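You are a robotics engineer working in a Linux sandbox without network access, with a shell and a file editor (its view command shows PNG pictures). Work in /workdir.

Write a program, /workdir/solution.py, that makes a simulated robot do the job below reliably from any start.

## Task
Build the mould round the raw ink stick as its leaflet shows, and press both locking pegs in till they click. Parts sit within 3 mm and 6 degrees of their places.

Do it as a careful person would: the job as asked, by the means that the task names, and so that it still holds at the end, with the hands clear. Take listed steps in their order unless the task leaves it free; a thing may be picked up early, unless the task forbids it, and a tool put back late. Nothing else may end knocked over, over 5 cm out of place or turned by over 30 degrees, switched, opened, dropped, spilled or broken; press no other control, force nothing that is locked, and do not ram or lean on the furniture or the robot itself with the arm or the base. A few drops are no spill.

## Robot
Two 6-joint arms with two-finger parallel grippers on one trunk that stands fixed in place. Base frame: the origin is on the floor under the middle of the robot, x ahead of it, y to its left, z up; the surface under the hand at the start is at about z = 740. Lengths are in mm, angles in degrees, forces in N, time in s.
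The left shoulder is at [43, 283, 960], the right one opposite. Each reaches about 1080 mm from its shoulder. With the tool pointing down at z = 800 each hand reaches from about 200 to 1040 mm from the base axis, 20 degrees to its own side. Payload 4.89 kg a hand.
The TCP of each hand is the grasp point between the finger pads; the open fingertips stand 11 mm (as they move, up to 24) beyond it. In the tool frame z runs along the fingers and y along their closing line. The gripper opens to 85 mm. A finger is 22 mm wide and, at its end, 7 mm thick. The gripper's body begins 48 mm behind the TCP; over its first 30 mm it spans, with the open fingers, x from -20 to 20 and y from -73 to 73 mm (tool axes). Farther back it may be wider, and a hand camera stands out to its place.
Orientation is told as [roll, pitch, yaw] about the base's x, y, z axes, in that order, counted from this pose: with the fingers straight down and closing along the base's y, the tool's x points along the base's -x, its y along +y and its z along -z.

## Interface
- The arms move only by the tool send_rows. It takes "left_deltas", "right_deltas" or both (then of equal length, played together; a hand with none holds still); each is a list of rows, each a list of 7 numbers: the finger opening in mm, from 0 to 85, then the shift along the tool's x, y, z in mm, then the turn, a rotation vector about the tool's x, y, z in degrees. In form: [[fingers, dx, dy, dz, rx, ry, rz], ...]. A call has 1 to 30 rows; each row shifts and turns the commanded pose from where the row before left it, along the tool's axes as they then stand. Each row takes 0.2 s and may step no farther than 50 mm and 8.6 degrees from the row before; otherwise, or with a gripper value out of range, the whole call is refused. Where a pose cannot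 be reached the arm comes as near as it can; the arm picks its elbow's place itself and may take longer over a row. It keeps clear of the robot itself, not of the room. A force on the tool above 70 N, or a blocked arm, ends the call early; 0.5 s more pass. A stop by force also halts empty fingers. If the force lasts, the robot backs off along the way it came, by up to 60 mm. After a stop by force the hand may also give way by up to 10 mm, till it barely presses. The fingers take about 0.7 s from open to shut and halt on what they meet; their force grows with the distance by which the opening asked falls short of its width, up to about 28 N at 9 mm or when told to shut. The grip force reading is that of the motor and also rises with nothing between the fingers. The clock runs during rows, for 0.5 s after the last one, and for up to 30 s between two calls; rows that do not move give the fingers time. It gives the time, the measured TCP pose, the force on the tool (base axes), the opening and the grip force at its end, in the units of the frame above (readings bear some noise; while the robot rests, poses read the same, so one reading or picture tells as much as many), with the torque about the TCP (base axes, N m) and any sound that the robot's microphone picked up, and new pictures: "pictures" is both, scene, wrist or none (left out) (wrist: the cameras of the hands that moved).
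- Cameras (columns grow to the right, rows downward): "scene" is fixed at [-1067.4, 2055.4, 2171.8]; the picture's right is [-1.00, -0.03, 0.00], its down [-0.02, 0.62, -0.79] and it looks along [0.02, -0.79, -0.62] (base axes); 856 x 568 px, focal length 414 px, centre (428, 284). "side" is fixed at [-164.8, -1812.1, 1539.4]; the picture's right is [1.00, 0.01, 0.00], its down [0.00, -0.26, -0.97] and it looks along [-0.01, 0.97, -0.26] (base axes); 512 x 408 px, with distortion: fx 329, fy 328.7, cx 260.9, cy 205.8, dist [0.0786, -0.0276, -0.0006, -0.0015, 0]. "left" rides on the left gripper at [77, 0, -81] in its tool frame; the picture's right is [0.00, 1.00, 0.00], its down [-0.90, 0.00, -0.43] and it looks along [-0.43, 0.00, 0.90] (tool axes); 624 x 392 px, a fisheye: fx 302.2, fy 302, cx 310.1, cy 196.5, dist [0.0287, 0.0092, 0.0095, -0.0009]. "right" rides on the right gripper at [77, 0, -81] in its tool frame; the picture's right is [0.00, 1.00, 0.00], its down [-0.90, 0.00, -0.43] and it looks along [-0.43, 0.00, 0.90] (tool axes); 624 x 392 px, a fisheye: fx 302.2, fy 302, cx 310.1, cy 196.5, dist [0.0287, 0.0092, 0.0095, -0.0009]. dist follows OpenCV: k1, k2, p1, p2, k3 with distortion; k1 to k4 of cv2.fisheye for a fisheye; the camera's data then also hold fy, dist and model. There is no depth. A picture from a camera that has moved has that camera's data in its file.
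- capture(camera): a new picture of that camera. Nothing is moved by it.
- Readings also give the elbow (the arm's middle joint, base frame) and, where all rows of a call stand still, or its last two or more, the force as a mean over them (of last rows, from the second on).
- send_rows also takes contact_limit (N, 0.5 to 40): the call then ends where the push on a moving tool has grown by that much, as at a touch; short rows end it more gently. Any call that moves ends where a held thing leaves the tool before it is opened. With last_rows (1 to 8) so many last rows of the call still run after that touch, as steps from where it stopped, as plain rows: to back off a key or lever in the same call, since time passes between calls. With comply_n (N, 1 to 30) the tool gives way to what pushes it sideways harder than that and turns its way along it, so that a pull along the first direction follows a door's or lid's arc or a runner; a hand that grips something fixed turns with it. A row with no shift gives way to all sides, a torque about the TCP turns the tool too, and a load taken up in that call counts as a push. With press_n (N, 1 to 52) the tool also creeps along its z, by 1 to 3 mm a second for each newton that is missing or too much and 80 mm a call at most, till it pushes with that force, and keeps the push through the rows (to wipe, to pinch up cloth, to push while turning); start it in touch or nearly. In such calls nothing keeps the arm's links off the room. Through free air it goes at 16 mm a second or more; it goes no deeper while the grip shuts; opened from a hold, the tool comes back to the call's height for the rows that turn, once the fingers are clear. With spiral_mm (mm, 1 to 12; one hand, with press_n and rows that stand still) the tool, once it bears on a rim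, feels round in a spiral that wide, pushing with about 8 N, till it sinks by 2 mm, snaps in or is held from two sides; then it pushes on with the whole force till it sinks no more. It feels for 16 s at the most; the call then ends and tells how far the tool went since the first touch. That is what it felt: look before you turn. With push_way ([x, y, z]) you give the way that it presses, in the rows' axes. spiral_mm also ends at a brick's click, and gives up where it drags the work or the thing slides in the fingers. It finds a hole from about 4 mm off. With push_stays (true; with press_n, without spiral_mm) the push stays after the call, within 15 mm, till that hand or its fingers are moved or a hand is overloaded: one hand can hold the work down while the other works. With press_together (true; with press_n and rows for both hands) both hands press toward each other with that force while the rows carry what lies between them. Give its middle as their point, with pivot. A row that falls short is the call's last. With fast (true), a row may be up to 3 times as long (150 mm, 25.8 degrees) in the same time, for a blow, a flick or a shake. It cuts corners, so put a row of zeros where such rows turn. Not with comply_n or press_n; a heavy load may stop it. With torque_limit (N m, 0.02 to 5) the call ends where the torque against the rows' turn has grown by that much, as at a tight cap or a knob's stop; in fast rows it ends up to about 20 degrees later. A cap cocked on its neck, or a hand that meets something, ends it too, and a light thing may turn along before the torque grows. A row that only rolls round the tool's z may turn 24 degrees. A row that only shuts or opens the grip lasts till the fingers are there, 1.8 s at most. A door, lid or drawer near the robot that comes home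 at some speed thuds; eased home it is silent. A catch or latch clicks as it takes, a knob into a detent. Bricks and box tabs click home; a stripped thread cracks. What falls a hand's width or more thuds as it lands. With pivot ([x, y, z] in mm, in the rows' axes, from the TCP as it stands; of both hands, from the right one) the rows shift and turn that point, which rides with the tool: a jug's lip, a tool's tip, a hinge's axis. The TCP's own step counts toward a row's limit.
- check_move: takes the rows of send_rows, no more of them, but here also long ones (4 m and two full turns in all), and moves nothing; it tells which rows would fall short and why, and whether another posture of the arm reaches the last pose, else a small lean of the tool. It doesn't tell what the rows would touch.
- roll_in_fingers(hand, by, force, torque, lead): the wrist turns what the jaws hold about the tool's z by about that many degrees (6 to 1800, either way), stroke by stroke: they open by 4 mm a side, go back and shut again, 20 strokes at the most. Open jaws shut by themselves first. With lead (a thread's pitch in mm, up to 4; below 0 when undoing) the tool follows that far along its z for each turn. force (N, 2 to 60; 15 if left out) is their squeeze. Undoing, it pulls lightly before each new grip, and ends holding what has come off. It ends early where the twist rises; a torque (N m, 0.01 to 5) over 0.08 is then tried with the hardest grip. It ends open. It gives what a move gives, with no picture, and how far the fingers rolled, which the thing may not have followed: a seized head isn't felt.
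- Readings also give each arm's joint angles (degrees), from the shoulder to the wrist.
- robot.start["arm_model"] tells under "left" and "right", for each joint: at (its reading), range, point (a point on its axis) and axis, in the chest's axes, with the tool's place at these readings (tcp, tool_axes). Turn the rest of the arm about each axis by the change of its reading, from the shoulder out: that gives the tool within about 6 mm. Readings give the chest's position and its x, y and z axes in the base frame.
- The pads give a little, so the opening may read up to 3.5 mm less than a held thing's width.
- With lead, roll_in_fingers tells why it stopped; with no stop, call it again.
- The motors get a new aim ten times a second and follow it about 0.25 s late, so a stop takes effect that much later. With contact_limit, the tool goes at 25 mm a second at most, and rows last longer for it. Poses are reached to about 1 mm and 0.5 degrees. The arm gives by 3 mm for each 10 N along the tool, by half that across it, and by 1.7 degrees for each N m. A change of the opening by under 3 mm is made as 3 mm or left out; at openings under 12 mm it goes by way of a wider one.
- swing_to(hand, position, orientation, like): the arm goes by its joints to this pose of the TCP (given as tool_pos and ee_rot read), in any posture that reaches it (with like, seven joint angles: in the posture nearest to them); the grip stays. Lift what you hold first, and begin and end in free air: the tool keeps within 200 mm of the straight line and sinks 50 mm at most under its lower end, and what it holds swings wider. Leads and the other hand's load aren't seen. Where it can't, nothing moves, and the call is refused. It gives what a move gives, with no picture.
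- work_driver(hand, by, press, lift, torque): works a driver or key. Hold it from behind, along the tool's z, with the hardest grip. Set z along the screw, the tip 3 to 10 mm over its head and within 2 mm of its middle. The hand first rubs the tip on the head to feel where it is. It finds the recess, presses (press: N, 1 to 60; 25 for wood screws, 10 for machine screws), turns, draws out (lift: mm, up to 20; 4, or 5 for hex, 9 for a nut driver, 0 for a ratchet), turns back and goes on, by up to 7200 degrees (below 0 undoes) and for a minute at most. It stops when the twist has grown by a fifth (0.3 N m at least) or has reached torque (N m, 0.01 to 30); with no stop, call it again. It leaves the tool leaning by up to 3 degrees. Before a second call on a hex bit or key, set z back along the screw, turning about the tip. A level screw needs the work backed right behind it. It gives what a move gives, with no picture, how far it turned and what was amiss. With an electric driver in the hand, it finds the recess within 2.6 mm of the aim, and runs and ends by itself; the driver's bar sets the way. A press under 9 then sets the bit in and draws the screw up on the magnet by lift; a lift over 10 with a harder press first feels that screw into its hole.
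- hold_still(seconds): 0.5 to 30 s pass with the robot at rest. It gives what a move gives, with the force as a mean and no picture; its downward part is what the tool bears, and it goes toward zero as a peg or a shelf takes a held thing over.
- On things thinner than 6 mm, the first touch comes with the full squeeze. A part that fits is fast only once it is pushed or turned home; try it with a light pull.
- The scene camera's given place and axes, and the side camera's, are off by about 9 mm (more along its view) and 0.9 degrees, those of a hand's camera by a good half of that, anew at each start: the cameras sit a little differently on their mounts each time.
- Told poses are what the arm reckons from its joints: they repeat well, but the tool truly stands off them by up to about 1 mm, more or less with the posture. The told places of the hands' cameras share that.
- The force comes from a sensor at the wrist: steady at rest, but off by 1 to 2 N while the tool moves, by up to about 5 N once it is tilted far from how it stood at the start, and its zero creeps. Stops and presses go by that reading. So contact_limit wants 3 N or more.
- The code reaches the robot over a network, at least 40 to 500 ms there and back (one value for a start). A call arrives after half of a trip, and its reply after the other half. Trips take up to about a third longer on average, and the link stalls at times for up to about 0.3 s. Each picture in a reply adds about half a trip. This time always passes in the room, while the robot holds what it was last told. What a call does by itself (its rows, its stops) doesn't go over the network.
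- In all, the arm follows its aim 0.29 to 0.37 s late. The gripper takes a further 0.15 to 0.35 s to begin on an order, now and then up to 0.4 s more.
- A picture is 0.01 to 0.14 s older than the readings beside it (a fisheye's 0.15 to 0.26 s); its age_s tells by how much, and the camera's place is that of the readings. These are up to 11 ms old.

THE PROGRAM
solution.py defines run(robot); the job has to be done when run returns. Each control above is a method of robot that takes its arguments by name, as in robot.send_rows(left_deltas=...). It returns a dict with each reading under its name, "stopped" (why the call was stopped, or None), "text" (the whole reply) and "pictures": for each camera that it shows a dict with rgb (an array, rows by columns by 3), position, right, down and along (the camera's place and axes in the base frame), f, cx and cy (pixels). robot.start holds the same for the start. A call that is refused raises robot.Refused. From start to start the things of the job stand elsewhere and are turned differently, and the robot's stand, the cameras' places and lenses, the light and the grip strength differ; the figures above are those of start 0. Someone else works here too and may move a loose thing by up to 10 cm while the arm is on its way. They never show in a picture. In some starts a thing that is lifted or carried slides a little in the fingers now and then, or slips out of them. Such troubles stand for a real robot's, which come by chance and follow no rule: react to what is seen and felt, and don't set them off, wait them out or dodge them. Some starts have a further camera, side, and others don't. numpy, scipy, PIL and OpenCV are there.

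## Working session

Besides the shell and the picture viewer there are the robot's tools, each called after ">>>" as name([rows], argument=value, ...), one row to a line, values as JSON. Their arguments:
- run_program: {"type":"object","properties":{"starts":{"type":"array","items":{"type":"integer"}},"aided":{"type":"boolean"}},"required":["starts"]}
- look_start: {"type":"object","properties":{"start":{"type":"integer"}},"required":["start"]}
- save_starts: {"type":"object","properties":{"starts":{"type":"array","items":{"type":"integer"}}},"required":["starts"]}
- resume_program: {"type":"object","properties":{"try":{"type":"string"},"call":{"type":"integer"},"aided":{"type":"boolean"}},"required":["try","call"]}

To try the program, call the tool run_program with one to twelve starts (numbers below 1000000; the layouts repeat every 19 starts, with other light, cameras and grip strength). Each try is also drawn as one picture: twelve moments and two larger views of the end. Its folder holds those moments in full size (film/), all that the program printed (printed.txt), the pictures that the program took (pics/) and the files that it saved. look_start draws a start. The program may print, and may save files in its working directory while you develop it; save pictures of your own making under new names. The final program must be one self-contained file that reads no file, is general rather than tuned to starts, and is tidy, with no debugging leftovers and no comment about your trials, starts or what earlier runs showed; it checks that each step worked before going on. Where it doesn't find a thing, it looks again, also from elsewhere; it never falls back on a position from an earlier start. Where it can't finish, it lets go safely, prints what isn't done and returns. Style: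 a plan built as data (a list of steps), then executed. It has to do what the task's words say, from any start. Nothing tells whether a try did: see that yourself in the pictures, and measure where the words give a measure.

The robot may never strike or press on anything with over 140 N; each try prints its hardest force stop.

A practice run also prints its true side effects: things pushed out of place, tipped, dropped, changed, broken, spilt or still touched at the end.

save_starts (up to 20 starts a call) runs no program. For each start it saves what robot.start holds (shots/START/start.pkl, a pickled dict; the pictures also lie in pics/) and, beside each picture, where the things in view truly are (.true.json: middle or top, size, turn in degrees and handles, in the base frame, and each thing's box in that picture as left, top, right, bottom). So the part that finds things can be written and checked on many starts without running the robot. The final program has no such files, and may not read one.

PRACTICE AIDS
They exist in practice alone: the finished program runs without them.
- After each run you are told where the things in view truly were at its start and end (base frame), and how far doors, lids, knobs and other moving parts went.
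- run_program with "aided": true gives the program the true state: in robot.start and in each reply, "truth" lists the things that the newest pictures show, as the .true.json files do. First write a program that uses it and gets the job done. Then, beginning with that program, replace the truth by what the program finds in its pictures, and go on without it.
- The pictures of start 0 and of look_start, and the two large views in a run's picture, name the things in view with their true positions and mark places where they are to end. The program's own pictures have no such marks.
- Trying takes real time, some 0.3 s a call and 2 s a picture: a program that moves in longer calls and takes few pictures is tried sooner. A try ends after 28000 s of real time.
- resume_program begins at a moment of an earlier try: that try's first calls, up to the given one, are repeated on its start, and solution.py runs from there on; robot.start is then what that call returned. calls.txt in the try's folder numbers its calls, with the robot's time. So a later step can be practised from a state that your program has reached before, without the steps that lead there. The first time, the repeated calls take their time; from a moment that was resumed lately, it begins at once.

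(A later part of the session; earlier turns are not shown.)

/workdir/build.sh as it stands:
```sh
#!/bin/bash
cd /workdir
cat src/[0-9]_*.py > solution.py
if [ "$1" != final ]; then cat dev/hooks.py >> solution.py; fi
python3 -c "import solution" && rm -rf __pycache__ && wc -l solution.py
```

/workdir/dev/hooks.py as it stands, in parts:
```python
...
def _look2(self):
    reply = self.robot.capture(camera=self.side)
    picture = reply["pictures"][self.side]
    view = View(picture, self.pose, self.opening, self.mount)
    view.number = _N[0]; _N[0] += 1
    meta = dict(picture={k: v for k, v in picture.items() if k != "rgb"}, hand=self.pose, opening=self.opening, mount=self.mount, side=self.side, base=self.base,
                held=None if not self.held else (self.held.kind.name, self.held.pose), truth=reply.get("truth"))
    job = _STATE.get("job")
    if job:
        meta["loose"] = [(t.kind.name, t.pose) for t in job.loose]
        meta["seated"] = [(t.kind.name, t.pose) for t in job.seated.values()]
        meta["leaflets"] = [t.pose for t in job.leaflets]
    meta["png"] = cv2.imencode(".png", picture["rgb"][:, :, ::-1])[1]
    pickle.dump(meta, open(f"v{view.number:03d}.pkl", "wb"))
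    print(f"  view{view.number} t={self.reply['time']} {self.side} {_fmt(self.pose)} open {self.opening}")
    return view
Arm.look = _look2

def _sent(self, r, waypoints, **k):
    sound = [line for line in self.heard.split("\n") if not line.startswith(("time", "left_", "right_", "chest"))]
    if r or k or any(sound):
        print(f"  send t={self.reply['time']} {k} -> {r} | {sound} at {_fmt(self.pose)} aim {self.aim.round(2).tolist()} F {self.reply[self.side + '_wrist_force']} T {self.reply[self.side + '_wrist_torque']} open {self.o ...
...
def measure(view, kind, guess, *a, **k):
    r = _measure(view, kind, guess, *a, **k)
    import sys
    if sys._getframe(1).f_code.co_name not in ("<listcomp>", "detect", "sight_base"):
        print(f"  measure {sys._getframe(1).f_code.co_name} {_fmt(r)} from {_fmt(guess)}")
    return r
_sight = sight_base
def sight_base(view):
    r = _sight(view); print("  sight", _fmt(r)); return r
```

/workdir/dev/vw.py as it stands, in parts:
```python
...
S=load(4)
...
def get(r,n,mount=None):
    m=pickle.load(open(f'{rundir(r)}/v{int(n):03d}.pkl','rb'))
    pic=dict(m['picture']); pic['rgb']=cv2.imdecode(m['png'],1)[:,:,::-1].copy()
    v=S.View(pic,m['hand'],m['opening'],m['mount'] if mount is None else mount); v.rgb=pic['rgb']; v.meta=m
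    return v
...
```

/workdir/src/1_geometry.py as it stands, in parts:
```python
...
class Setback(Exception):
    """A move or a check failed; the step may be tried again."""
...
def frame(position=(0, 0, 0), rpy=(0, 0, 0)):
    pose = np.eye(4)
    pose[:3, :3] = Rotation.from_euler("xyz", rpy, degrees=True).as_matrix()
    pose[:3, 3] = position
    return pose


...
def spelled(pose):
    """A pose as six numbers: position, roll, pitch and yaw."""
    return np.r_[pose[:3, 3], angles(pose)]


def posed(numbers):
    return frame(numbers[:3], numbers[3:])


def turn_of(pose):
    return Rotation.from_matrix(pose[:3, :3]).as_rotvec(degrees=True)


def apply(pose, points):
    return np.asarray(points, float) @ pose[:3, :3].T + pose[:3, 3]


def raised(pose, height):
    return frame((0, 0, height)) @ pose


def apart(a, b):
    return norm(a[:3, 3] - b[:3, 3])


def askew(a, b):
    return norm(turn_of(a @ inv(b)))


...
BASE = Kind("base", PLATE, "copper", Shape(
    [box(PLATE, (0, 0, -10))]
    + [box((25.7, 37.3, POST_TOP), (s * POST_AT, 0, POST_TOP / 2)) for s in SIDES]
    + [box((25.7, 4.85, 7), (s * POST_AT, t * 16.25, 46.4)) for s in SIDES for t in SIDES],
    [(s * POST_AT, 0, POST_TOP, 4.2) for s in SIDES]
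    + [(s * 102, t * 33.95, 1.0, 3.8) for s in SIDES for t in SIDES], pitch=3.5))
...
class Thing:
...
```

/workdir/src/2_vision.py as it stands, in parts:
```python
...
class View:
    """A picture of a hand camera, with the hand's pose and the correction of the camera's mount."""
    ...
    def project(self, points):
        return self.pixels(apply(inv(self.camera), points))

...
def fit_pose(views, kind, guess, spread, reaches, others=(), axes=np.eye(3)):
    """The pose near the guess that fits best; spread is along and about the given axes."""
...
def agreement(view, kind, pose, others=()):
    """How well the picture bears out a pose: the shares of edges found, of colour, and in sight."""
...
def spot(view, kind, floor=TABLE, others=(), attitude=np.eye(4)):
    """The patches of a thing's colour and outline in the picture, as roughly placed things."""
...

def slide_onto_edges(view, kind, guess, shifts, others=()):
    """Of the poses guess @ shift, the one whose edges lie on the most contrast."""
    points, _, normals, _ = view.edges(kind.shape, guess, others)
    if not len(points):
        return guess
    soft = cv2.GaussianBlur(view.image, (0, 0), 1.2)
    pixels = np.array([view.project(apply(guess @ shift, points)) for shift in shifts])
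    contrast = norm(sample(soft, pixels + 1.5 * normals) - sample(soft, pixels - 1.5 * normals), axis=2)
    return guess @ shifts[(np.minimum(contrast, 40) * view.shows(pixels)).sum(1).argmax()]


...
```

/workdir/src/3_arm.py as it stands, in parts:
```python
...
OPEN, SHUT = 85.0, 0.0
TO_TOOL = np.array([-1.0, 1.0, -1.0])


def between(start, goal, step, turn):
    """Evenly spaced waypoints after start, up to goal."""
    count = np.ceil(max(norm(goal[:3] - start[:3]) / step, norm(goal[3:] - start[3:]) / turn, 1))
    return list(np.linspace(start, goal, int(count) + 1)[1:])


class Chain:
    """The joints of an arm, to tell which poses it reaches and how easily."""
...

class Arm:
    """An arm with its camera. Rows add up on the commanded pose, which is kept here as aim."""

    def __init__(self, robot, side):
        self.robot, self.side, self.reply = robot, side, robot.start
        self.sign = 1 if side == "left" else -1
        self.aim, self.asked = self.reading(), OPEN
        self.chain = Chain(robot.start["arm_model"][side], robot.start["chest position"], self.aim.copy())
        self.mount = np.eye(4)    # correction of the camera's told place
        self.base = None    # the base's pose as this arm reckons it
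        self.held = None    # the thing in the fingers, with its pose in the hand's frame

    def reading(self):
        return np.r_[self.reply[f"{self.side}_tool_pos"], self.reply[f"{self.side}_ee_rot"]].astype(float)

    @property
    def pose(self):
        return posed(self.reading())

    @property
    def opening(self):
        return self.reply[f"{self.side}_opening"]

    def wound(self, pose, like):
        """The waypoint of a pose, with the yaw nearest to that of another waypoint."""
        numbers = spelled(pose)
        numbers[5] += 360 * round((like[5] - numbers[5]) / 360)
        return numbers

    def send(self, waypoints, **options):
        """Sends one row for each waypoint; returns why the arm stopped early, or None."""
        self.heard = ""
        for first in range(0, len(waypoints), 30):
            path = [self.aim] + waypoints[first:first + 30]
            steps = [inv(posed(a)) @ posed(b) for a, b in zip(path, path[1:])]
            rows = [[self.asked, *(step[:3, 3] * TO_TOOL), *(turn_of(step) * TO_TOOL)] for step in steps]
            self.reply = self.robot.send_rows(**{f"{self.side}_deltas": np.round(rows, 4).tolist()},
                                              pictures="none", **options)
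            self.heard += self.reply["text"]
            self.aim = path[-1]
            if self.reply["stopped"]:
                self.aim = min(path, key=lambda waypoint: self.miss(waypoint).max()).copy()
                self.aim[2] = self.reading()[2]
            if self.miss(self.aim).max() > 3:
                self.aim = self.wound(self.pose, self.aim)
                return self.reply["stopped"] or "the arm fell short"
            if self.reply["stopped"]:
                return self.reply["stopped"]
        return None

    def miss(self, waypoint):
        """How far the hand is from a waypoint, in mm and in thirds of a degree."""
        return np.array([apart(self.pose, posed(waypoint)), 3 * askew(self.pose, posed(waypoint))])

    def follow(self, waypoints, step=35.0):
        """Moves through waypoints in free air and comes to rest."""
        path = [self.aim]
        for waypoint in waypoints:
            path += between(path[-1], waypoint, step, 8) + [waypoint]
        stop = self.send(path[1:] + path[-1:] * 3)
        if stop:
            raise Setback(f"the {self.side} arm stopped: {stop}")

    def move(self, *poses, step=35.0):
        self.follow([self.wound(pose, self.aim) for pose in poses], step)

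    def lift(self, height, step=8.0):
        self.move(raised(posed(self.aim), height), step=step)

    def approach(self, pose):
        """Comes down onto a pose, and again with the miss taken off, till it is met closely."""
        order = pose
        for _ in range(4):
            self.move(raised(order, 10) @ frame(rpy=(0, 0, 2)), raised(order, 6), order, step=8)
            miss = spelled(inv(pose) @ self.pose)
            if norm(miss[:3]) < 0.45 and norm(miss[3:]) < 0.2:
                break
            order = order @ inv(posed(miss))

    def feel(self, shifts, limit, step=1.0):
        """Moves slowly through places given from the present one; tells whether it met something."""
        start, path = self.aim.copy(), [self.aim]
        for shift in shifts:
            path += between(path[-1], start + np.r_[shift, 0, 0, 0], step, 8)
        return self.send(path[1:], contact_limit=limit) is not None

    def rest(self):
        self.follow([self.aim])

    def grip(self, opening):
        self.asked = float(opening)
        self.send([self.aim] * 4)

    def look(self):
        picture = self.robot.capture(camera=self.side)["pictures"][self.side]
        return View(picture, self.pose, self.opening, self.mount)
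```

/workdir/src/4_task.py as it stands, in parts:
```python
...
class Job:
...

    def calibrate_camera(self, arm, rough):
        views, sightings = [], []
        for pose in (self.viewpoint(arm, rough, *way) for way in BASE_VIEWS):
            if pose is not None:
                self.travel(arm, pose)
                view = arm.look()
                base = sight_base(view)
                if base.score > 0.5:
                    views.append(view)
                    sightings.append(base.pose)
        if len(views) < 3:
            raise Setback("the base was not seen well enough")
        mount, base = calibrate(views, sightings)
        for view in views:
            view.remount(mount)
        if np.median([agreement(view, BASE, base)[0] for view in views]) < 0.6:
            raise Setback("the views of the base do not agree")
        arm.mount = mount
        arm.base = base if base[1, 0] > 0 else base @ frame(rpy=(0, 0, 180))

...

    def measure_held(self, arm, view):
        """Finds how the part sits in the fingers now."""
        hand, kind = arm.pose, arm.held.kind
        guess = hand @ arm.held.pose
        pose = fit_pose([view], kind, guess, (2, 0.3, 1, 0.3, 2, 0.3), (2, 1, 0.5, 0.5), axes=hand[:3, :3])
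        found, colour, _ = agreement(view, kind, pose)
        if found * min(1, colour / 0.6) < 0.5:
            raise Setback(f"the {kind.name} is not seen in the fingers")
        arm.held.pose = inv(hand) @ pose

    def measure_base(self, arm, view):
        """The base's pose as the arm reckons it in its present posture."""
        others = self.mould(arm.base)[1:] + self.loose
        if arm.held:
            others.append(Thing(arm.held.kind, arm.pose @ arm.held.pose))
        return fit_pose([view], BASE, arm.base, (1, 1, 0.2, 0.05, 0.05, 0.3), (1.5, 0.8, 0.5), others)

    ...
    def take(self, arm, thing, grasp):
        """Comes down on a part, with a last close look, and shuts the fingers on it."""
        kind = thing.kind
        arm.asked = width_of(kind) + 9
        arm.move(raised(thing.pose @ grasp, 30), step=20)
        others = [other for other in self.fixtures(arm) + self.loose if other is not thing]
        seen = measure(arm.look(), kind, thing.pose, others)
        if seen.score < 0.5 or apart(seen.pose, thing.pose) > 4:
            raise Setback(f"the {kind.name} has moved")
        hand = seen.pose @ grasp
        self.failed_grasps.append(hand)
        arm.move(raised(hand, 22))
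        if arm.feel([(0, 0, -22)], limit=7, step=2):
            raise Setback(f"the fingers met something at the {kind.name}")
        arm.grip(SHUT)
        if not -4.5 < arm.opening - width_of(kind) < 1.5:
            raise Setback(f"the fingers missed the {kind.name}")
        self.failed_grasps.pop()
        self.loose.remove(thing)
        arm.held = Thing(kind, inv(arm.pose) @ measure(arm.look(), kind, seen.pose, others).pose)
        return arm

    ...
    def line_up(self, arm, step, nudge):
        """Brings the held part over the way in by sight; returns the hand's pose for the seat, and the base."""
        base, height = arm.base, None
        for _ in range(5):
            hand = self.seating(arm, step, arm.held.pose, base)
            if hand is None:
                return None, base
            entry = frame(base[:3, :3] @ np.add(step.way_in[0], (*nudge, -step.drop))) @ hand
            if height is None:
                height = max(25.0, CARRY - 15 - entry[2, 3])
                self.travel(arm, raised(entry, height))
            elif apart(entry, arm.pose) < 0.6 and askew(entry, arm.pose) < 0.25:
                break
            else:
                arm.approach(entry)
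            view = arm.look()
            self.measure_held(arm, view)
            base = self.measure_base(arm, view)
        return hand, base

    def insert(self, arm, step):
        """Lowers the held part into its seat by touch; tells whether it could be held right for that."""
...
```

```bash
cd /workdir && python3 - <<'EOF'
p='src/3_arm.py'; s=open(p).read()
a=s.index('class Arm:')
s=s[:a]+'''class Arm:
    """An arm with its camera. Rows add up on the commanded pose; aim is the estimate of that pose."""

    def __init__(self, robot, side):
        self.robot, self.side, self.reply, self.heard = robot, side, robot.start, ""
        self.sign = 1 if side == "left" else -1
        self.aim, self.doubt, self.asked = self.reading(), READING_NOISE.copy(), OPEN
        self.chain = Chain(robot.start["arm_model"][side], robot.start["chest position"], self.reading())
        self.mount = np.eye(4)    # correction of the camera's told place
        self.base = None    # the base's pose as this arm reckons it
        self.held = None    # the thing in the fingers, with its pose in the hand's frame

    def reading(self):
        return np.r_[self.reply[f"{self.side}_tool_pos"], self.reply[f"{self.side}_ee_rot"]].astype(float)

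    @property
    def pose(self):
        return posed(self.reading())

    @property
    def opening(self):
        return self.reply[f"{self.side}_opening"]

    def waypoint(self, pose):
        """The waypoint of a pose, with the yaw nearest to the present one."""
        numbers = spelled(pose)
        numbers[5] += 360 * round((self.aim[5] - numbers[5]) / 360)
        return numbers

    def send(self, waypoints, **options):
        """Sends one row for each waypoint; returns why the arm stopped early, or None."""
        self.heard = ""
        for first in range(0, len(waypoints), 30):
            path = [self.aim] + waypoints[first:first + 30]
            steps = [inv(posed(a)) @ posed(b) for a, b in zip(path, path[1:])]
            rows = [[self.asked, *(step[:3, 3] * TO_TOOL), *(turn_of(step) * TO_TOOL)] for step in steps]
            self.reply = self.robot.send_rows(**{f"{self.side}_deltas": np.round(rows, 4).tolist()},
                                              pictures="none", **options)
            self.heard += self.reply["text"]
            self.aim = path[-1]
            if self.reply["stopped"]:
                self.aim = self.waypoint(self.pose)
                self.doubt = READING_NOISE + np.diag([0, 0, 25, 0, 0, 0])
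                return self.reply["stopped"]
            lever = np.eye(6)
            lever[:3, 3:] = np.cross(np.radians(path[-1][:3] - path[0][:3]), np.eye(3))
            self.doubt = lever @ self.doubt @ lever.T + READING_NOISE * np.diag([0.1] * 3 + [0.005] * 3)
        return None

    def follow(self, waypoints, step=35.0):
        """Moves through waypoints in free air, comes to rest, and corrects the aim by the reading."""
        path = [self.aim]
        for waypoint in waypoints:
            path += between(path[-1], waypoint, step, 8) + [waypoint]
        stop = self.send(path[1:] + path[-1:] * 3)
        if stop:
            raise Setback(f"the {self.side} arm stopped: {stop}")
        aim = posed(self.aim)
        miss = np.r_[self.pose[:3, 3] - aim[:3, 3], turn_of(self.pose @ inv(aim))]
        if miss @ inv(self.doubt + READING_NOISE) @ miss > 150:
            self.aim, self.doubt = self.waypoint(self.pose), 25 * READING_NOISE
            raise Setback(f"the {self.side} arm fell short")
        gain = self.doubt @ inv(self.doubt + READING_NOISE)
        self.doubt = self.doubt - gain @ self.doubt
        shift, turn = np.split(gain @ miss, 2)
        self.aim = self.waypoint(frame(aim[:3, 3] + shift, turn) @ frame(rpy=self.aim[3:]))

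    def move(self, *poses, step=35.0):
        self.follow([self.waypoint(pose) for pose in poses], step)

    def lift(self, height, step=8.0):
        self.move(raised(posed(self.aim), height), step=step)

    def approach(self, pose):
        """Comes down onto a pose, and again if the joints' dead band has left the hand aside."""
        order = pose
        for _ in range(3):
            self.move(raised(order, 12), order, step=8)
            miss = spelled(inv(pose) @ self.pose)
            if norm(miss[:2]) < 0.5 and abs(miss[5]) < 0.25:
                break
            order = order @ inv(posed(0.7 * miss))

    def feel(self, shifts, limit, step=1.0):
        """Moves slowly through places given from the present one; tells whether it met something."""
        path = [self.aim]
        for shift in shifts:
            path += between(path[-1], self.aim + np.r_[shift, 0, 0, 0], step, 8)
        return self.send(path[1:], contact_limit=limit) is not None

    def grip(self, opening):
        self.asked = float(opening)
        self.send([self.aim] * 4)

    def look(self):
        picture = self.robot.capture(camera=self.side)["pictures"][self.side]
        return View(picture, self.pose, self.opening, self.mount)
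'''
s=s.replace('''TO_TOOL = np.array([-1.0, 1.0, -1.0])
''','''TO_TOOL = np.array([-1.0, 1.0, -1.0])
READING_NOISE = np.diag([0.4] * 3 + [0.14] * 3) ** 2    # how far the hand rests from the commanded pose
''')
open(p,'w').write(s)

p='src/2_vision.py'; s=open(p).read()
a=s.index('def sight_base'); b=s.index('def slide_onto_edges'); c=s.index('def calibrate')
s=s[:a]+s[b:c]+'''def sight_base(view):
    """The base as a camera sees it whose mount is not known yet."""
    shifts = [frame(shift) for shift in itertools.product(range(-40, 41, 2), range(-12, 13, 2), (-16, -8, 0, 8, 16))]
    found = [measure(view, BASE, slide_onto_edges(view, BASE, rough.pose, shifts), spread=(10, 10, 15, 1, 1, 4))
             for rough in spot(view, BASE)[:2]]
    return max(found, key=lambda thing: thing.score, default=Thing(BASE, np.eye(4), 0))


'''+s[c:]
open(p,'w').write(s)

p='src/4_task.py'; s=open(p).read()
a=s.index('    def measure_held'); b=s.index('    def measure_base')
s=s[:a]+'''    def measure_held(self, arm, view):
        """Finds how the part sits in the fingers now, where it may have slid or swung."""
        hand, kind = arm.pose, arm.held.kind
        was = hand @ arm.held.pose
        stayed = fit_pose([view], kind, was, (0.3, 0.5, 0.15, 0.2, 0.15, 0.3), (1, 0.5, 0.5), axes=hand[:3, :3])
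        pivot = hand @ frame((0, 0, -15))
        slides = [inv(stayed) @ pivot @ frame((x, 0, z), (0, swing, 0)) @ inv(pivot) @ stayed
                  for x, z, swing in itertools.product(np.arange(-10, 11), np.arange(-10, 5), range(-20, 21, 2))]
        slid = fit_pose([view], kind, slide_onto_edges(view, kind, stayed, slides), (2, 0.2, 2, 0.2, 2, 0.2),
                        (1, 0.5, 0.5), axes=hand[:3, :3])
        marks = [agreement(view, kind, pose)[0] for pose in (stayed, slid)]
        print("  hyp", marks, spelled(inv(hand) @ stayed).round(2), spelled(inv(hand) @ slid).round(2))
        arm.held.pose = inv(hand) @ (slid if marks[1] > marks[0] + 0.15 else stayed)

'''+s[b:]
s=s.replace('''        arm.held = Thing(kind, inv(arm.pose) @ measure(arm.look(), kind, seen.pose, others).pose)
''','''        offset = (inv(arm.pose) @ seen.pose)[:3, 3] - inv(grasp)[:3, 3]
        arm.held = Thing(kind, frame(offset * (1, 0, 1)) @ inv(grasp))
''')
s=s.replace("elif apart(entry, arm.pose) < 0.6 and askew(entry, arm.pose) < 0.25:","elif apart(entry, arm.pose) < 0.9 and askew(entry, arm.pose) < 0.5:")
s=s.replace("for _ in range(5):\n            hand = self.seating","for _ in range(4):\n            hand = self.seating")
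open(p,'w').write(s)

p='dev/hooks.py'; s=open(p).read()
s=s.replace('''if not line.startswith(("time", "left_", "right_", "chest"))]''','''if not line.startswith(("time", "left_", "right_", "chest", "left joints", "right joints"))]''')
s=s.replace('''    return view
Arm.look''','''    if self.held and reply.get("truth"):
        things = reply["truth"]["things"] if isinstance(reply["truth"], dict) else reply["truth"]
        near = min(things, key=lambda t: norm(np.array(t["centre"]) - (self.pose @ self.held.pose)[:3, 3]))
        print("  TRUE in hand", near["name"], apply(inv(self.pose), near["centre"]).round(1), near["yaw"], near["tilt"])
    return view
Arm.look''')
open(p,'w').write(s)
EOF
./build.sh; cat > dev/t_sight.py <<'EOF'
import sys,time; sys.path.insert(0,'/workdir/dev')
from vw import *
np.set_printoptions(suppress=True)
for n in range(18):
    v=get(sys.argv[1],n); t=time.time(); b=S.sight_base(v); print(n,round(b.score,2),S.spelled(b.pose).round(1),round(time.time()-t,2))
EOF
python3 dev/t_sight.py 8
```

```text
1202 solution.py
0 0.78 [733.9  48.8 769.7   0.3   0.   89.9] 0.77
1 0.81 [733.5  48.9 770.6   0.6  -0.2  89.9] 0.57
2 0.84 [740.9  53.6 763.1   0.2  -0.7  90.4] 0.89
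3 0.82 [740.8  53.1 764.6   0.4  -0.6  90.4] 0.48
4 0.83 [742.6  51.8 762.6   0.5  -0.5  90.4] 0.47
5 0.94 [745.3  47.1 763.1   0.3   0.5  90.3] 0.52
6 0.9 [747.2  52.9 763.4  -0.3  -0.5  90.3] 0.47
7 0.87 [743.4  50.8 763.2   0.4  -0.5  90.4] 0.45
8 0.82 [742.2  51.  761.1   0.2  -0.2  90.5] 0.8
9 0.84 [743.2  47.5 761.4   0.4   0.1  90.5] 0.54
10 0.45 [748.9  52.  759.8  -0.1   0.2  87.9] 0.84
11 0.9 [734.7  49.2 771.1   0.4  -0.2  90. ] 0.49
12 0.93 [748.4  38.6 771.3   0.1   0.4  89.9] 0.49
13 0.92 [745.9  62.2 771.4  -0.1  -0.4  89.9] 0.55
14 0.85 [735.1  49.2 771.5   0.5  -0.1  89.9] 0.58
15 0.78 [730.8  49.4 763.6   0.5  -0.2  90.2] 0.49
16 0.51 [738.6  35.3 767.2   1.4   1.2  90.4] 0.57
17 0.45 [741.5  57.9 760.9   0.3   1.3  87.8] 0.51
```

```bash
cd /workdir && python3 - <<'EOF'
p='src/2_vision.py'; s=open(p).read()
a=s.index('def sight_base'); c=s.index('def calibrate')
s=s[:a]+'''def sight_base(view):
    """The base as a camera sees it whose mount is not known yet."""
    shifts = [frame((u, v, z), (0, 0, yaw)) for u, v, z, yaw
              in itertools.product(range(-40, 41, 4), range(-12, 13, 3), (-12, 0, 12), range(-6, 7, 2))]
    found = [Thing(BASE, np.eye(4), 0)]
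    for base in spot(view, BASE)[:2]:
        for _ in range(2):
            base = measure(view, BASE, slide_onto_edges(view, BASE, base.pose, shifts), spread=(10, 10, 15, 1, 1, 4))
            found.append(base)
    return max(found, key=lambda thing: thing.score)


'''+s[c:]
s=s.replace('''    pixels = np.array([view.project(apply(guess @ shift, points)) for shift in shifts])
''','''    poses = inv(view.camera) @ guess @ np.array(shifts)
    pixels = view.pixels(points @ poses[:, :3, :3].transpose(0, 2, 1) + poses[:, None, :3, 3])
''')
open(p,'w').write(s)
EOF
./build.sh; python3 dev/t_sight.py 8
```

```text
1207 solution.py
0 0.78 [733.9  48.8 769.8   0.3   0.   89.9] 1.37
1 0.8 [733.5  48.9 770.6   0.6  -0.2  89.9] 0.83
2 0.84 [741.1  53.8 762.8   0.2  -0.8  90.5] 1.27
3 0.82 [740.8  53.  764.6   0.4  -0.6  90.4] 0.87
4 0.83 [742.6  51.7 762.6   0.6  -0.5  90.4] 0.7
5 0.94 [745.2  47.1 763.2   0.3   0.5  90.3] 0.73
6 0.89 [747.2  52.9 763.4  -0.3  -0.5  90.3] 0.65
7 0.87 [743.4  50.8 763.2   0.4  -0.5  90.4] 0.77
8 0.82 [742.2  51.  761.1   0.2  -0.2  90.5] 1.08
9 0.84 [743.2  47.5 761.4   0.4   0.1  90.5] 0.87
10 0.75 [744.8  53.8 761.4   0.   -0.4  90.3] 1.23
11 0.9 [734.7  49.2 771.1   0.4  -0.2  90. ] 0.77
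12 0.93 [748.4  38.6 771.3   0.1   0.4  89.9] 0.78
13 0.92 [745.9  62.2 771.4  -0.1  -0.4  89.9] 0.76
14 0.85 [735.1  49.2 771.5   0.6  -0.1  89.9] 0.89
15 0.79 [730.8  49.4 763.6   0.5  -0.2  90.1] 0.71
16 0.85 [738.9  36.7 765.2   0.4   0.2  90. ] 0.92
17 0.82 [737.2  62.5 765.3   0.2  -0.4  89.9] 0.79
```

>>> run_program(starts=[0,1,2,3], aided=true)

```text
start 0: the program ran to its end; ended at 1507 s after 454 calls; force stops 0; side effects: none; picture: runs/009_start0/film.png
truly, at the start (base frame, mm): carved die middle [740.0, 258.0, 746.0], turned -124.0 degrees; end block middle [722.0, 367.0, 754.0], turned -42.0 degrees; side cheek middle [720.0, -196.0, 754.0], turned -179.0 degrees; end block middle [825.0, -39.0, 754.0], turned -19.0 degrees; side cheek middle [762.0, -116.0, 754.0], turned 157.0 degrees; raw ink stick middle [569.0, 162.0, 746.0], turned 92.0 degrees; red pressing block middle [596.0, 257.0, 749.0], turned -31.0 degrees; mould yoke middle [663.0, 83.0, 746.0], turned 105.0 degrees; blue locking peg middle [593.0, -236.0, 749.0], turned -179.0 degrees; blue locking peg middle [554.0, -26.0, 749.0], turned 117.0 degrees; peg holder middle [617.0, -148.0, 756.0], turned -90.0 degrees; mould leaflet middle [954.0, 64.0, 873.0], turned -89.0 degrees; brass brush cap middle [670.0, 535.0, 761.0], turned -90.0 degrees
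truly, at the end (base frame, mm): carved die middle [747.0, 50.0, 766.0], turned -90.0 degrees; end block middle [747.0, -3.0, 774.0], turned 0.0 degrees; side cheek middle [768.0, 50.0, 774.0], turned 90.0 degrees; end block middle [747.0, 103.0, 774.0], turned 90.0 degrees; side cheek middle [767.0, -84.0, 748.0], turned 179.0 degrees; raw ink stick middle [569.0, 162.0, 746.0], turned 92.0 degrees; red pressing block middle [596.0, 257.0, 749.0], turned -31.0 degrees; mould yoke middle [663.0, 83.0, 746.0], turned 105.0 degrees; blue locking peg middle [593.0, -236.0, 749.0], turned -179.0 degrees; blue locking peg middle [554.0, -26.0, 749.0], turned 117.0 degrees; pocket brush middle [589.0, 585.0, 752.0], turned 0.0 degrees; blue-bound cane middle [575.0, -655.0, 755.0], turned -179.0 degrees; brush rest middle [590.0, 600.0, 746.0], turned -90.0 degrees; white-bound cane middle [621.0, -655.0, 755.0], turned -179.0 degrees; brass brush cap middle [670.0, 535.0, 761.0], turned -90.0 degrees; cane rest middle [642.0, -655.0, 746.0], turned -90.0 degrees
63.0, 84.0, 105.0]']
  view131 t=1438.5 right [759.5, -300.3, 1039.4, -0.2, 0.1, -80.2] open 8.0
  stock ['locking peg:1.00@[553.0, -26.0, 117.0]', 'pressing block:0.97@[596.0, 258.0, 149.0]', 'ink stick:0.93@[569.0, 163.0, 91.0]', 'peg holder:0.93@[616.0, -148.0, 90.0]', 'locking peg:0.93@[593.0, -237.0, 90.0]', 'yoke:0.78@[663.0, 84.0, 105.0]']
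  view132 t=1449.6 left [560.4, 200.1, 1059.9, 0.1, -0.1, 0.1] open 80.4
  stock ['ink stick:0.97@[569.0, 162.0, 92.0]', 'peg holder:0.96@[617.0, -148.0, 90.0]', 'pressing block:0.95@[596.0, 257.0, 149.0]', 'locking peg:0.88@[554.0, -27.0, 116.0]', 'locking peg:0.75@[593.0, -240.0, 89.0]', 'yoke:0.69@[663.0, 83.0, 105.0]']
  view133 t=1460.7 right [559.8, -199.8, 1060.0, -0.2, -0.0, -0.1] open 8.0
  stock ['peg holder:0.98@[617.0, -148.0, 90.0]', 'pressing block:0.94@[595.0, 259.0, 149.0]', 'yoke:0.92@[662.0, 85.0, 105.0]', 'locking peg:0.91@[594.0, -236.0, 89.0]', 'ink stick:0.87@[568.0, 164.0, 91.0]', 'locking peg:0.84@[554.0, -26.0, 115.0]']
  view134 t=1471.8 left [700.6, 230.0, 1040.2, 0.1, -0.1, 0.1] open 80.4
  stock ['pressing block:1.00@[596.0, 258.0, 149.0]', 'yoke:1.00@[663.0, 84.0, 105.0]', 'peg holder:0.98@[617.0, -147.0, 90.0]', 'locking peg:0.94@[554.0, -26.0, 117.0]', 'pressing block:0.94@[595.0, 259.0, 149.0]', 'locking peg:0.91@[594.0, -236.0, 89.0]', 'ink stick:0.87@[568.0, 164.0, 91.0]', 'ink stick:0.85@[568.0, 163.0, 92.0]', 'locking peg:0.84@[554.0, -26.0, 115.0]', 'locking peg:0.68@[593.0, -235.0, 91.0]']
  view135 t=1483.2 right [700.2, -229.6, 1039.5, -0.2, -0.0, -0.1] open 8.0
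  stock ['peg holder:1.00@[616.0, -148.0, 90.0]', 'pressing block:1.00@[596.0, 258.0, 149.0]', 'locking peg:0.95@[593.0, -236.0, 91.0]', 'locking peg:0.94@[553.0, -26.0, 116.0]', 'pressing block:0.94@[595.0, 259.0, 149.0]', 'ink stick:0.88@[567.0, 164.0, 93.0]', 'yoke:0.71@[662.0, 84.0, 105.0]']
  view136 t=1495.2 left [620.7, -0.2, 1039.6, 0.1, -0.1, 0.1] open 80.4
  stock ['peg holder:0.98@[617.0, -148.0, 90.0]', 'ink stick:0.97@[569.0, 163.0, 92.0]', 'locking peg:0.96@[554.0, -26.0, 116.0]', 'pressing block:0.92@[597.0, 258.0, 149.0]', 'locking peg:0.88@[593.0, -236.0, 90.0]', 'yoke:0.77@[663.0, 83.0, 105.0]']
set the second side cheek: no side cheek was found
> recover []
  grip 85.0 -> 85.1 force 0.1
Not done: set the second side cheek; put in the ink stick; put in the pressing block; lay the yoke on the posts; stick the first peg in; press the first peg home; stick the second peg in; press the second peg home

start 1: the program ran to its end; ended at 480 s after 177 calls; force stops 0; side effects: none; picture: runs/009_start1/film.png
truly, at the start (base frame, mm): carved die middle [617.0, 249.0, 746.0], turned -67.0 degrees; end block middle [601.0, 29.0, 754.0], turned -156.0 degrees; side cheek middle [550.0, -144.0, 754.0], turned 175.0 degrees; end block middle [506.0, 217.0, 754.0], turned -63.0 degrees; side cheek middle [717.0, -295.0, 754.0], turned 2.0 degrees; raw ink stick middle [764.0, -11.0, 746.0], turned 104.0 degrees; red pressing block middle [545.0, -33.0, 749.0], turned 15.0 degrees; mould yoke middle [492.0, -276.0, 746.0], turned 85.0 degrees; blue locking peg middle [519.0, 130.0, 749.0], turned 139.0 degrees; blue locking peg middle [615.0, -362.0, 749.0], turned 82.0 degrees; brass brush cap middle [620.0, 385.0, 761.0],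 turned -90.0 degrees; peg holder middle [567.0, -298.0, 756.0], turned -90.0 degrees; cork stopper middle [697.0, 387.0, 751.0], turned -90.0 degrees; pocket brush middle [539.0, 435.0, 752.0], turned 0.0 degrees; white mixing dish middle [620.0, 462.0, 749.0], turned -90.0 degrees; teal water pot middle [697.0, 465.0, 761.0], turned -90.0 degrees
truly, at the end (base frame, mm): carved die middle [697.0, -100.0, 766.0], turned -90.0 degrees; end block middle [697.0, -47.0, 774.0], turned -90.0 degrees; side cheek middle [718.0, -100.0, 774.0], turned -90.0 degrees; end block middle [697.0, -153.0, 774.0], turned 90.0 degrees; side cheek middle [677.0, -100.0, 774.0], turned -90.0 degrees; raw ink stick middle [764.0, -11.0, 746.0], turned 104.0 degrees; red pressing block middle [545.0, -33.0, 749.0], turned 15.0 degrees; mould yoke middle [492.0, -276.0, 746.0], turned 85.0 degrees; blue locking peg middle [519.0, 130.0, 749.0], turned 139.0 degrees; blue locking peg middle [615.0, -362.0, 749.0], turned 82.0 degrees; pocket brush middle [539.0, 435.0, 752.0], turned 0.0 degrees; brush rest middle [540.0, 450.0, 746.0], turned -90.0 degrees; white mixing dish middle [620.0, 462.0, 749.0], turned -90.0 degrees; brass brush cap middle [620.0, 385.0, 761.0], turned -90.0 degrees; peg holder middle [567.0, -298.0, 756.0], turned -90.0 degrees; paint block middle [662.0, 630.0, 753.0], turned -90.0 degrees
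77.57, -101.14, 774.26, 0.1, 0.02, -89.9]
  seated side cheek:1.00@[0.04, 20.57, 14.18, 0.05, -0.04, 179.83]
> fit [put in the ink stick]
put in the ink stick: the fingers cannot get at the ink stick
> recover []
  grip 32.0 -> 32.0 force 0.0
> fit [put in the ink stick]
put in the ink stick: the fingers cannot get at the ink stick
> recover []
  grip 40.0 -> 40.0 force 0.0
> fit [put in the ink stick]
put in the ink stick: the fingers cannot get at the ink stick
> recover []
  grip 48.0 -> 47.9 force 0.0
> fit [put in the ink stick]
put in the ink stick: the fingers cannot get at the ink stick
> recover []
  grip 55.9 -> 55.9 force 0.1
> fit [put in the ink stick]
put in the ink stick: the fingers cannot get at the ink stick
> recover []
  grip 63.9 -> 63.9 force 0.0
> fit [put in the ink stick]
put in the ink stick: the fingers cannot get at the ink stick
> recover []
  grip 71.9 -> 72.1 force 0.2
> fit [put in the ink stick]
  view46 t=442.5 left [560.5, 199.5, 1059.7, -0.0, 0.2, 0.3] open 24.0
  stock ['peg holder:0.99@[567.0, -298.0, 90.0]', 'peg holder:0.99@[568.0, -298.0, 90.0]', 'pressing block:0.98@[545.0, -33.0, 15.0]', 'yoke:0.97@[491.0, -276.0, 85.0]', 'locking peg:0.95@[520.0, 130.0, -129.0]', 'yoke:0.94@[492.0, -276.0, 85.0]', 'peg holder:0.93@[568.0, -299.0, 90.0]', 'ink stick:0.91@[764.0, -12.0, 103.0]', 'locking peg:0.77@[615.0, -363.0, 82.0]', 'yoke:0.68@[946.0, 315.0, 59.0]']
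put in the ink stick: the fingers cannot get at the ink stick
> recover []
  grip 32.0 -> 32.0 force 0.0
> fit [put in the ink stick]
  view47 t=457.9 right [560.5, -199.5, 1059.8, 0.0, 0.1, -0.2] open 72.1
  stock ['yoke:1.00@[493.0, -277.0, 85.0]', 'pressing block:0.99@[546.0, -33.0, 15.0]', 'peg holder:0.94@[569.0, -299.0, 90.0]', 'locking peg:0.86@[520.0, 130.0, -131.0]', 'locking peg:0.73@[617.0, -364.0, 80.0]']
  view48 t=469.4 left [701.1, 229.4, 1038.6, -0.0, 0.2, 0.3] open 32.0
  stock ['yoke:1.00@[493.0, -277.0, 85.0]', 'pressing block:0.99@[546.0, -33.0, 15.0]', 'peg holder:0.94@[569.0, -299.0, 90.0]', 'ink stick:0.94@[764.0, -11.0, 104.0]', 'locking peg:0.86@[520.0, 130.0, -131.0]', 'locking peg:0.73@[617.0, -364.0, 80.0]', 'pressing block:0.66@[557.0, -29.0, 14.0]']
put in the ink stick: the fingers cannot get at the ink stick
> recover []
  grip 40.0 -> 40.0 force 0.1
Not done: put in the ink stick; put in the pressing block; lay the yoke on the posts; stick the first peg in; press the first peg home; stick the second peg in; press the second peg home

start 2: the program ran to its end; ended at 706 s after 261 calls; force stops 0; side effects: none; picture: runs/009_start2/film.png
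truly, at the start (base frame, mm): carved die middle [597.0, 198.0, 746.0], turned -158.0 degrees; end block middle [716.0, 195.0, 754.0], turned -169.0 degrees; side cheek middle [749.0, -159.0, 754.0], turned 93.0 degrees; end block middle [644.0, 349.0, 754.0], turned 43.0 degrees; side cheek middle [657.0, -256.0, 754.0], turned 49.0 degrees; raw ink stick middle [516.0, 287.0, 746.0], turned 48.0 degrees; red pressing block middle [784.0, 370.0, 749.0], turned 12.0 degrees; mould yoke middle [554.0, 70.0, 746.0], turned -157.0 degrees; blue locking peg middle [638.0, 290.0, 749.0], turned -173.0 degrees; blue locking peg middle [678.0, -117.0, 749.0], turned -63.0 degrees; peg holder middle [567.0, -148.0, 756.0], turned -90.0 degrees; brass brush cap middle [620.0, 535.0, 761.0], turned -90.0 degrees; cork stopper middle [697.0, 537.0, 751.0], turned -90.0 degrees; pocket brush middle [539.0, 585.0, 752.0], turned 0.0 degrees; brush rest middle [540.0, 600.0, 746.0], turned -90.0 degrees; white mixing dish middle [620.0, 612.0, 749.0], turned -90.0 degrees
truly, at the end (base frame, mm): carved die middle [697.0, 50.0, 766.0], turned -90.0 degrees; end block middle [697.0, -3.0, 774.0], turned -180.0 degrees; side cheek middle [718.0, 50.0, 774.0], turned 90.0 degrees; end block middle [697.0, 102.0, 774.0], turned 90.0 degrees; side cheek middle [677.0, 50.0, 774.0], turned -90.0 degrees; red pressing block middle [697.0, 49.0, 793.0], turned 90.0 degrees; mould yoke middle [697.0, 50.0, 809.0], turned -90.0 degrees; blue locking peg middle [697.0, -33.0, 811.0], turned 170.0 degrees; blue locking peg middle [697.0, 133.0, 811.0], turned 170.0 degrees; pocket brush middle [539.0, 585.0, 752.0], turned 0.0 degrees; brush rest middle [540.0, 600.0, 746.0], turned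 -90.0 degrees; blue-bound cane middle [525.0, -655.0, 755.0], turned -179.0 degrees; brass brush cap middle [620.0, 535.0, 761.0], turned -90.0 degrees; white-bound cane middle [571.0, -655.0, 755.0], turned -179.0 degrees; cane rest middle [592.0, -655.0, 746.0], turned -90.0 degrees; white mixing dish middle [620.0, 612.0, 749.0], turned -90.0 degrees
] F [-0.7, -1.5, -0.6] T [0.23, -0.08, -0.07] open 27.9
  grip 0.0 -> 18.8 force 26.7
  taken locking peg:1.00@[-5.61, -0.0, -29.68, 0.0, 45.0, -180.0] planned [-5.34, -0.0, -29.31, 0.0, 45.0, -180.0]
> line_up [left, stick the second peg in, [0, 0]]
  view69 t=659.1 left [680.6, 132.9, 891.2, 0.0, -44.7, -0.2] open 18.8
  TRUE in hand blue locking peg [ -6.1   0.2 -29.4] 170.0 0
  hyp [np.float64(0.9857142857142858), np.float64(1.0)] [-5.6200e+00  7.0000e-02 -2.9690e+01 -3.0000e-02  4.4980e+01  1.7994e+02] [-5.500e+00  7.000e-02 -2.984e+01 -5.000e-02  4.438e+01  1.799e+02]
  held locking peg:1.00@[-5.62, 0.07, -29.69, -0.03, 44.98, 179.94]
  base [0.29, -0.08, -0.13, -0.01, -0.03, 0.08]
  approach miss [0.19, 0.16, -0.43, -0.07, -0.37, -0.22]
  view70 t=667.7 left [680.2, 133.1, 866.2, 0.1, -45.4, -0.3] open 18.8
  TRUE in hand blue locking peg [ -6.1  -0.1 -29.7] 170.0 1
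  hyp [np.float64(0.9428571428571428), np.float64(0.9428571428571428)] [-5.6600e+00 -7.0000e-02 -2.9690e+01 -5.0000e-02  4.4960e+01  1.7988e+02] [-5.5500e+00 -9.0000e-02 -2.9810e+01 -7.0000e-02  4.3960e+01  1.7985e+02]
  held locking peg:1.00@[-5.66, -0.07, -29.69, -0.05, 44.96, 179.88]
  base [0.22, 0.12, -0.09, -0.01, -0.02, 0.04]
  send t=674.5 {'contact_limit': 10} -> None | [] at [679.7, 132.8, 845.0, 0.0, -45.9, -0.2] aim [680.02, 133.03, 841.69, 0.22, -45.24, -0.25] F [-1.1, 0.2, 7.7] T [0.07, -0.14, 0.02] open 18.8
  grip 26.8 -> 26.8 force 0.1
  view71 t=679.1 left [680.0, 132.9, 871.6, -0.1, -45.2, -0.1] open 26.8
  base [0.47, -0.0, -0.15, -0.02, -0.02, 0.07]
  measure fit locking peg:0.89@[697.52, 132.88, 819.89, -173.55, 89.3, 6.03] from [697.08, 132.67, 820.27, -174.38, 89.14, 5.39]
  seated locking peg:1.00@[82.7, -0.78, 60.5, -173.56, 89.32, -83.93]
> press [press the second peg home]
  send t=689.2 {'contact_limit': 4} -> stopped in row 16 (left hand): the force on the tool changed by as much as was asked; the commanded pose now lies on the row's line, as far along as the tool got | ["stopped in row 16 (left hand): the force on the tool changed by as much as was asked; the commanded pose now lies on the row's line, as far along as the tool got"] at [697.3, 132.9, 865.9, 0.1, 0.1, -0.1] aim [697.3, 132.9, 865.9, 0.1, 0.1, -0.1] F [-0.2, -0.3, 0.9] T [0.04, -0.03, 0.0] open 0.0
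  send t=695.9 {'contact_limit': 38} -> None | ['heard: snap'] at [697.5, 132.9, 856.1, 0.1, -0.1, -0.1] aim [697.3, 132.9, 840.9, 0.1, 0.1, -0.1] F [-7.7, 2.5, 29.8] T [0.14, 0.22, -0.01] open 0.0

start 3: the program ran to its end; ended at 738 s after 282 calls; force stops 0; side effects: none; picture: runs/009_start3/film.png
truly, at the start (base frame, mm): carved die middle [679.0, 339.0, 746.0], turned 40.0 degrees; end block middle [530.0, 227.0, 754.0], turned 111.0 degrees; side cheek middle [740.0, -293.0, 754.0], turned -49.0 degrees; end block middle [476.0, 5.0, 754.0], turned -178.0 degrees; side cheek middle [725.0, -179.0, 754.0], turned -29.0 degrees; raw ink stick middle [529.0, 165.0, 746.0], turned 13.0 degrees; red pressing block middle [734.0, 187.0, 749.0], turned -89.0 degrees; mould yoke middle [600.0, 121.0, 746.0], turned 89.0 degrees; blue locking peg middle [542.0, -57.0, 749.0], turned 179.0 degrees; blue locking peg middle [510.0, -298.0, 749.0], turned -163.0 degrees; peg holder middle [567.0, -198.0, 756.0], turned -90.0 degrees; brass brush cap middle [620.0, 485.0, 761.0], turned -90.0 degrees; cork stopper middle [697.0, 487.0, 751.0], turned -90.0 degrees; mould leaflet middle [906.0, -17.0, 873.0], turned -91.0 degrees
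truly, at the end (base frame, mm): carved die middle [697.0, 0.0, 766.0], turned -90.0 degrees; end block middle [697.0, 53.0, 774.0], turned 0.0 degrees; side cheek middle [718.0, 0.0, 774.0], turned 90.0 degrees; end block middle [697.0, -53.0, 774.0], turned 90.0 degrees; side cheek middle [676.0, 0.0, 774.0], turned -90.0 degrees; raw ink stick middle [697.0, 3.0, 778.0], turned -90.0 degrees; red pressing block middle [697.0, -1.0, 793.0], turned -90.0 degrees; mould yoke middle [697.0, 0.0, 809.0], turned 90.0 degrees; blue locking peg middle [697.0, -83.0, 811.0], turned -162.0 degrees; blue locking peg middle [697.0, 83.0, 811.0], turned 170.0 degrees; pocket brush middle [539.0, 535.0, 752.0], turned 0.0 degrees; brush rest middle [540.0, 550.0, 746.0], turned -90.0 degrees; blue-bound cane middle [525.0, -705.0, 755.0], turned -179.0 degrees; white mixing dish middle [620.0, 562.0, 749.0], turned -90.0 degrees; white-bound cane middle [571.0, -705.0, 755.0], turned -179.0 degrees; cane rest middle [592.0, -705.0, 746.0], turned -90.0 degrees
 -0.01, 45.02, -90.25] F [1.0, 0.8, 0.1] T [-0.05, 0.08, 0.09] open 28.3
  grip 0.0 -> 18.9 force 40.1
  taken locking peg:1.00@[-5.33, -0.0, -29.08, 0.0, 45.0, -180.0] planned [-5.34, -0.0, -29.31, 0.0, 45.0, -180.0]
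> line_up [left, stick the second peg in, [0, 0]]
  view73 t=692.5 left [680.9, 83.3, 890.7, -0.2, -45.1, 0.2] open 18.9
  TRUE in hand blue locking peg [ -5.4  -0.3 -29.5] 169.0 1
  hyp [np.float64(0.8714285714285714), np.float64(0.9295774647887324)] [-5.7700e+00  1.9000e-01 -2.9170e+01 -6.0000e-02  4.4970e+01  1.7986e+02] [-6.290e+00  1.600e-01 -2.888e+01 -1.000e-01  4.264e+01  1.798e+02]
  held locking peg:1.00@[-5.77, 0.19, -29.17, -0.06, 44.97, 179.86]
  base [0.28, 0.22, -0.02, -0.01, -0.0, 0.21]
  approach miss [-0.23, 0.38, 0.19, 0.15, -0.1, 0.19]
  view74 t=700.7 left [679.9, 83.5, 865.9, -0.2, -45.1, 0.7] open 18.9
  TRUE in hand blue locking peg [ -5.6   0.4 -29.7] 170.0 1
  hyp [np.float64(0.9014084507042254), np.float64(0.9154929577464789)] [-5.510e+00 -4.000e-02 -2.918e+01 -4.000e-02  4.496e+01  1.799e+02] [-4.5200e+00 -7.0000e-02 -3.0410e+01 -2.0000e-02  4.3220e+01  1.7992e+02]
  held locking peg:1.00@[-5.51, -0.04, -29.18, -0.04, 44.96, 179.9]
  base [0.23, 0.02, 0.23, 0.0, 0.02, 0.17]
  send t=707.3 {'contact_limit': 10} -> None | [] at [680.5, 82.8, 844.5, -0.3, -45.6, 0.8] aim [680.14, 83.33, 841.21, -0.12, -44.88, 0.44] F [-1.9, -0.6, 7.3] T [0.14, -0.26, 0.09] open 18.5
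  grip 26.5 -> 26.4 force 0.1
  view75 t=711.8 left [680.1, 83.1, 870.9, -0.1, -45.1, 0.7] open 26.4
  base [0.1, 0.26, 0.16, 0.0, 0.01, 0.11]
  measure fit locking peg:0.92@[697.76, 83.01, 820.03, 177.07, 89.79, -2.43] from [697.49, 82.85, 820.15, 166.33, 89.42, -13.11]
  seated locking peg:1.00@[82.82, -0.9, 60.64, -174.35, 89.75, -84.03]
> press [press the second peg home]
  send t=721.6 {'contact_limit': 4} -> stopped in row 16 (left hand): the force on the tool changed by as much as was asked; the commanded pose now lies on the row's line, as far along as the tool got | ["stopped in row 16 (left hand): the force on the tool changed by as much as was asked; the commanded pose now lies on the row's line, as far along as the tool got"] at [697.8, 83.6, 865.8, 0.0, -0.0, 0.1] aim [697.8, 83.6, 865.8, 0.0, -0.0, 0.1] F [-0.5, 0.1, 0.4] T [-0.01, -0.03, 0.02] open 0.0
  send t=728.3 {'contact_limit': 38} -> None | ['heard: snap'] at [697.9, 83.5, 855.7, 0.0, -0.2, 0.1] aim [697.8, 83.6, 840.8, 0.0, 0.0, 0.1] F [-6.6, 3.5, 27.7] T [0.03, 0.24, 0.0] open 0.0
```

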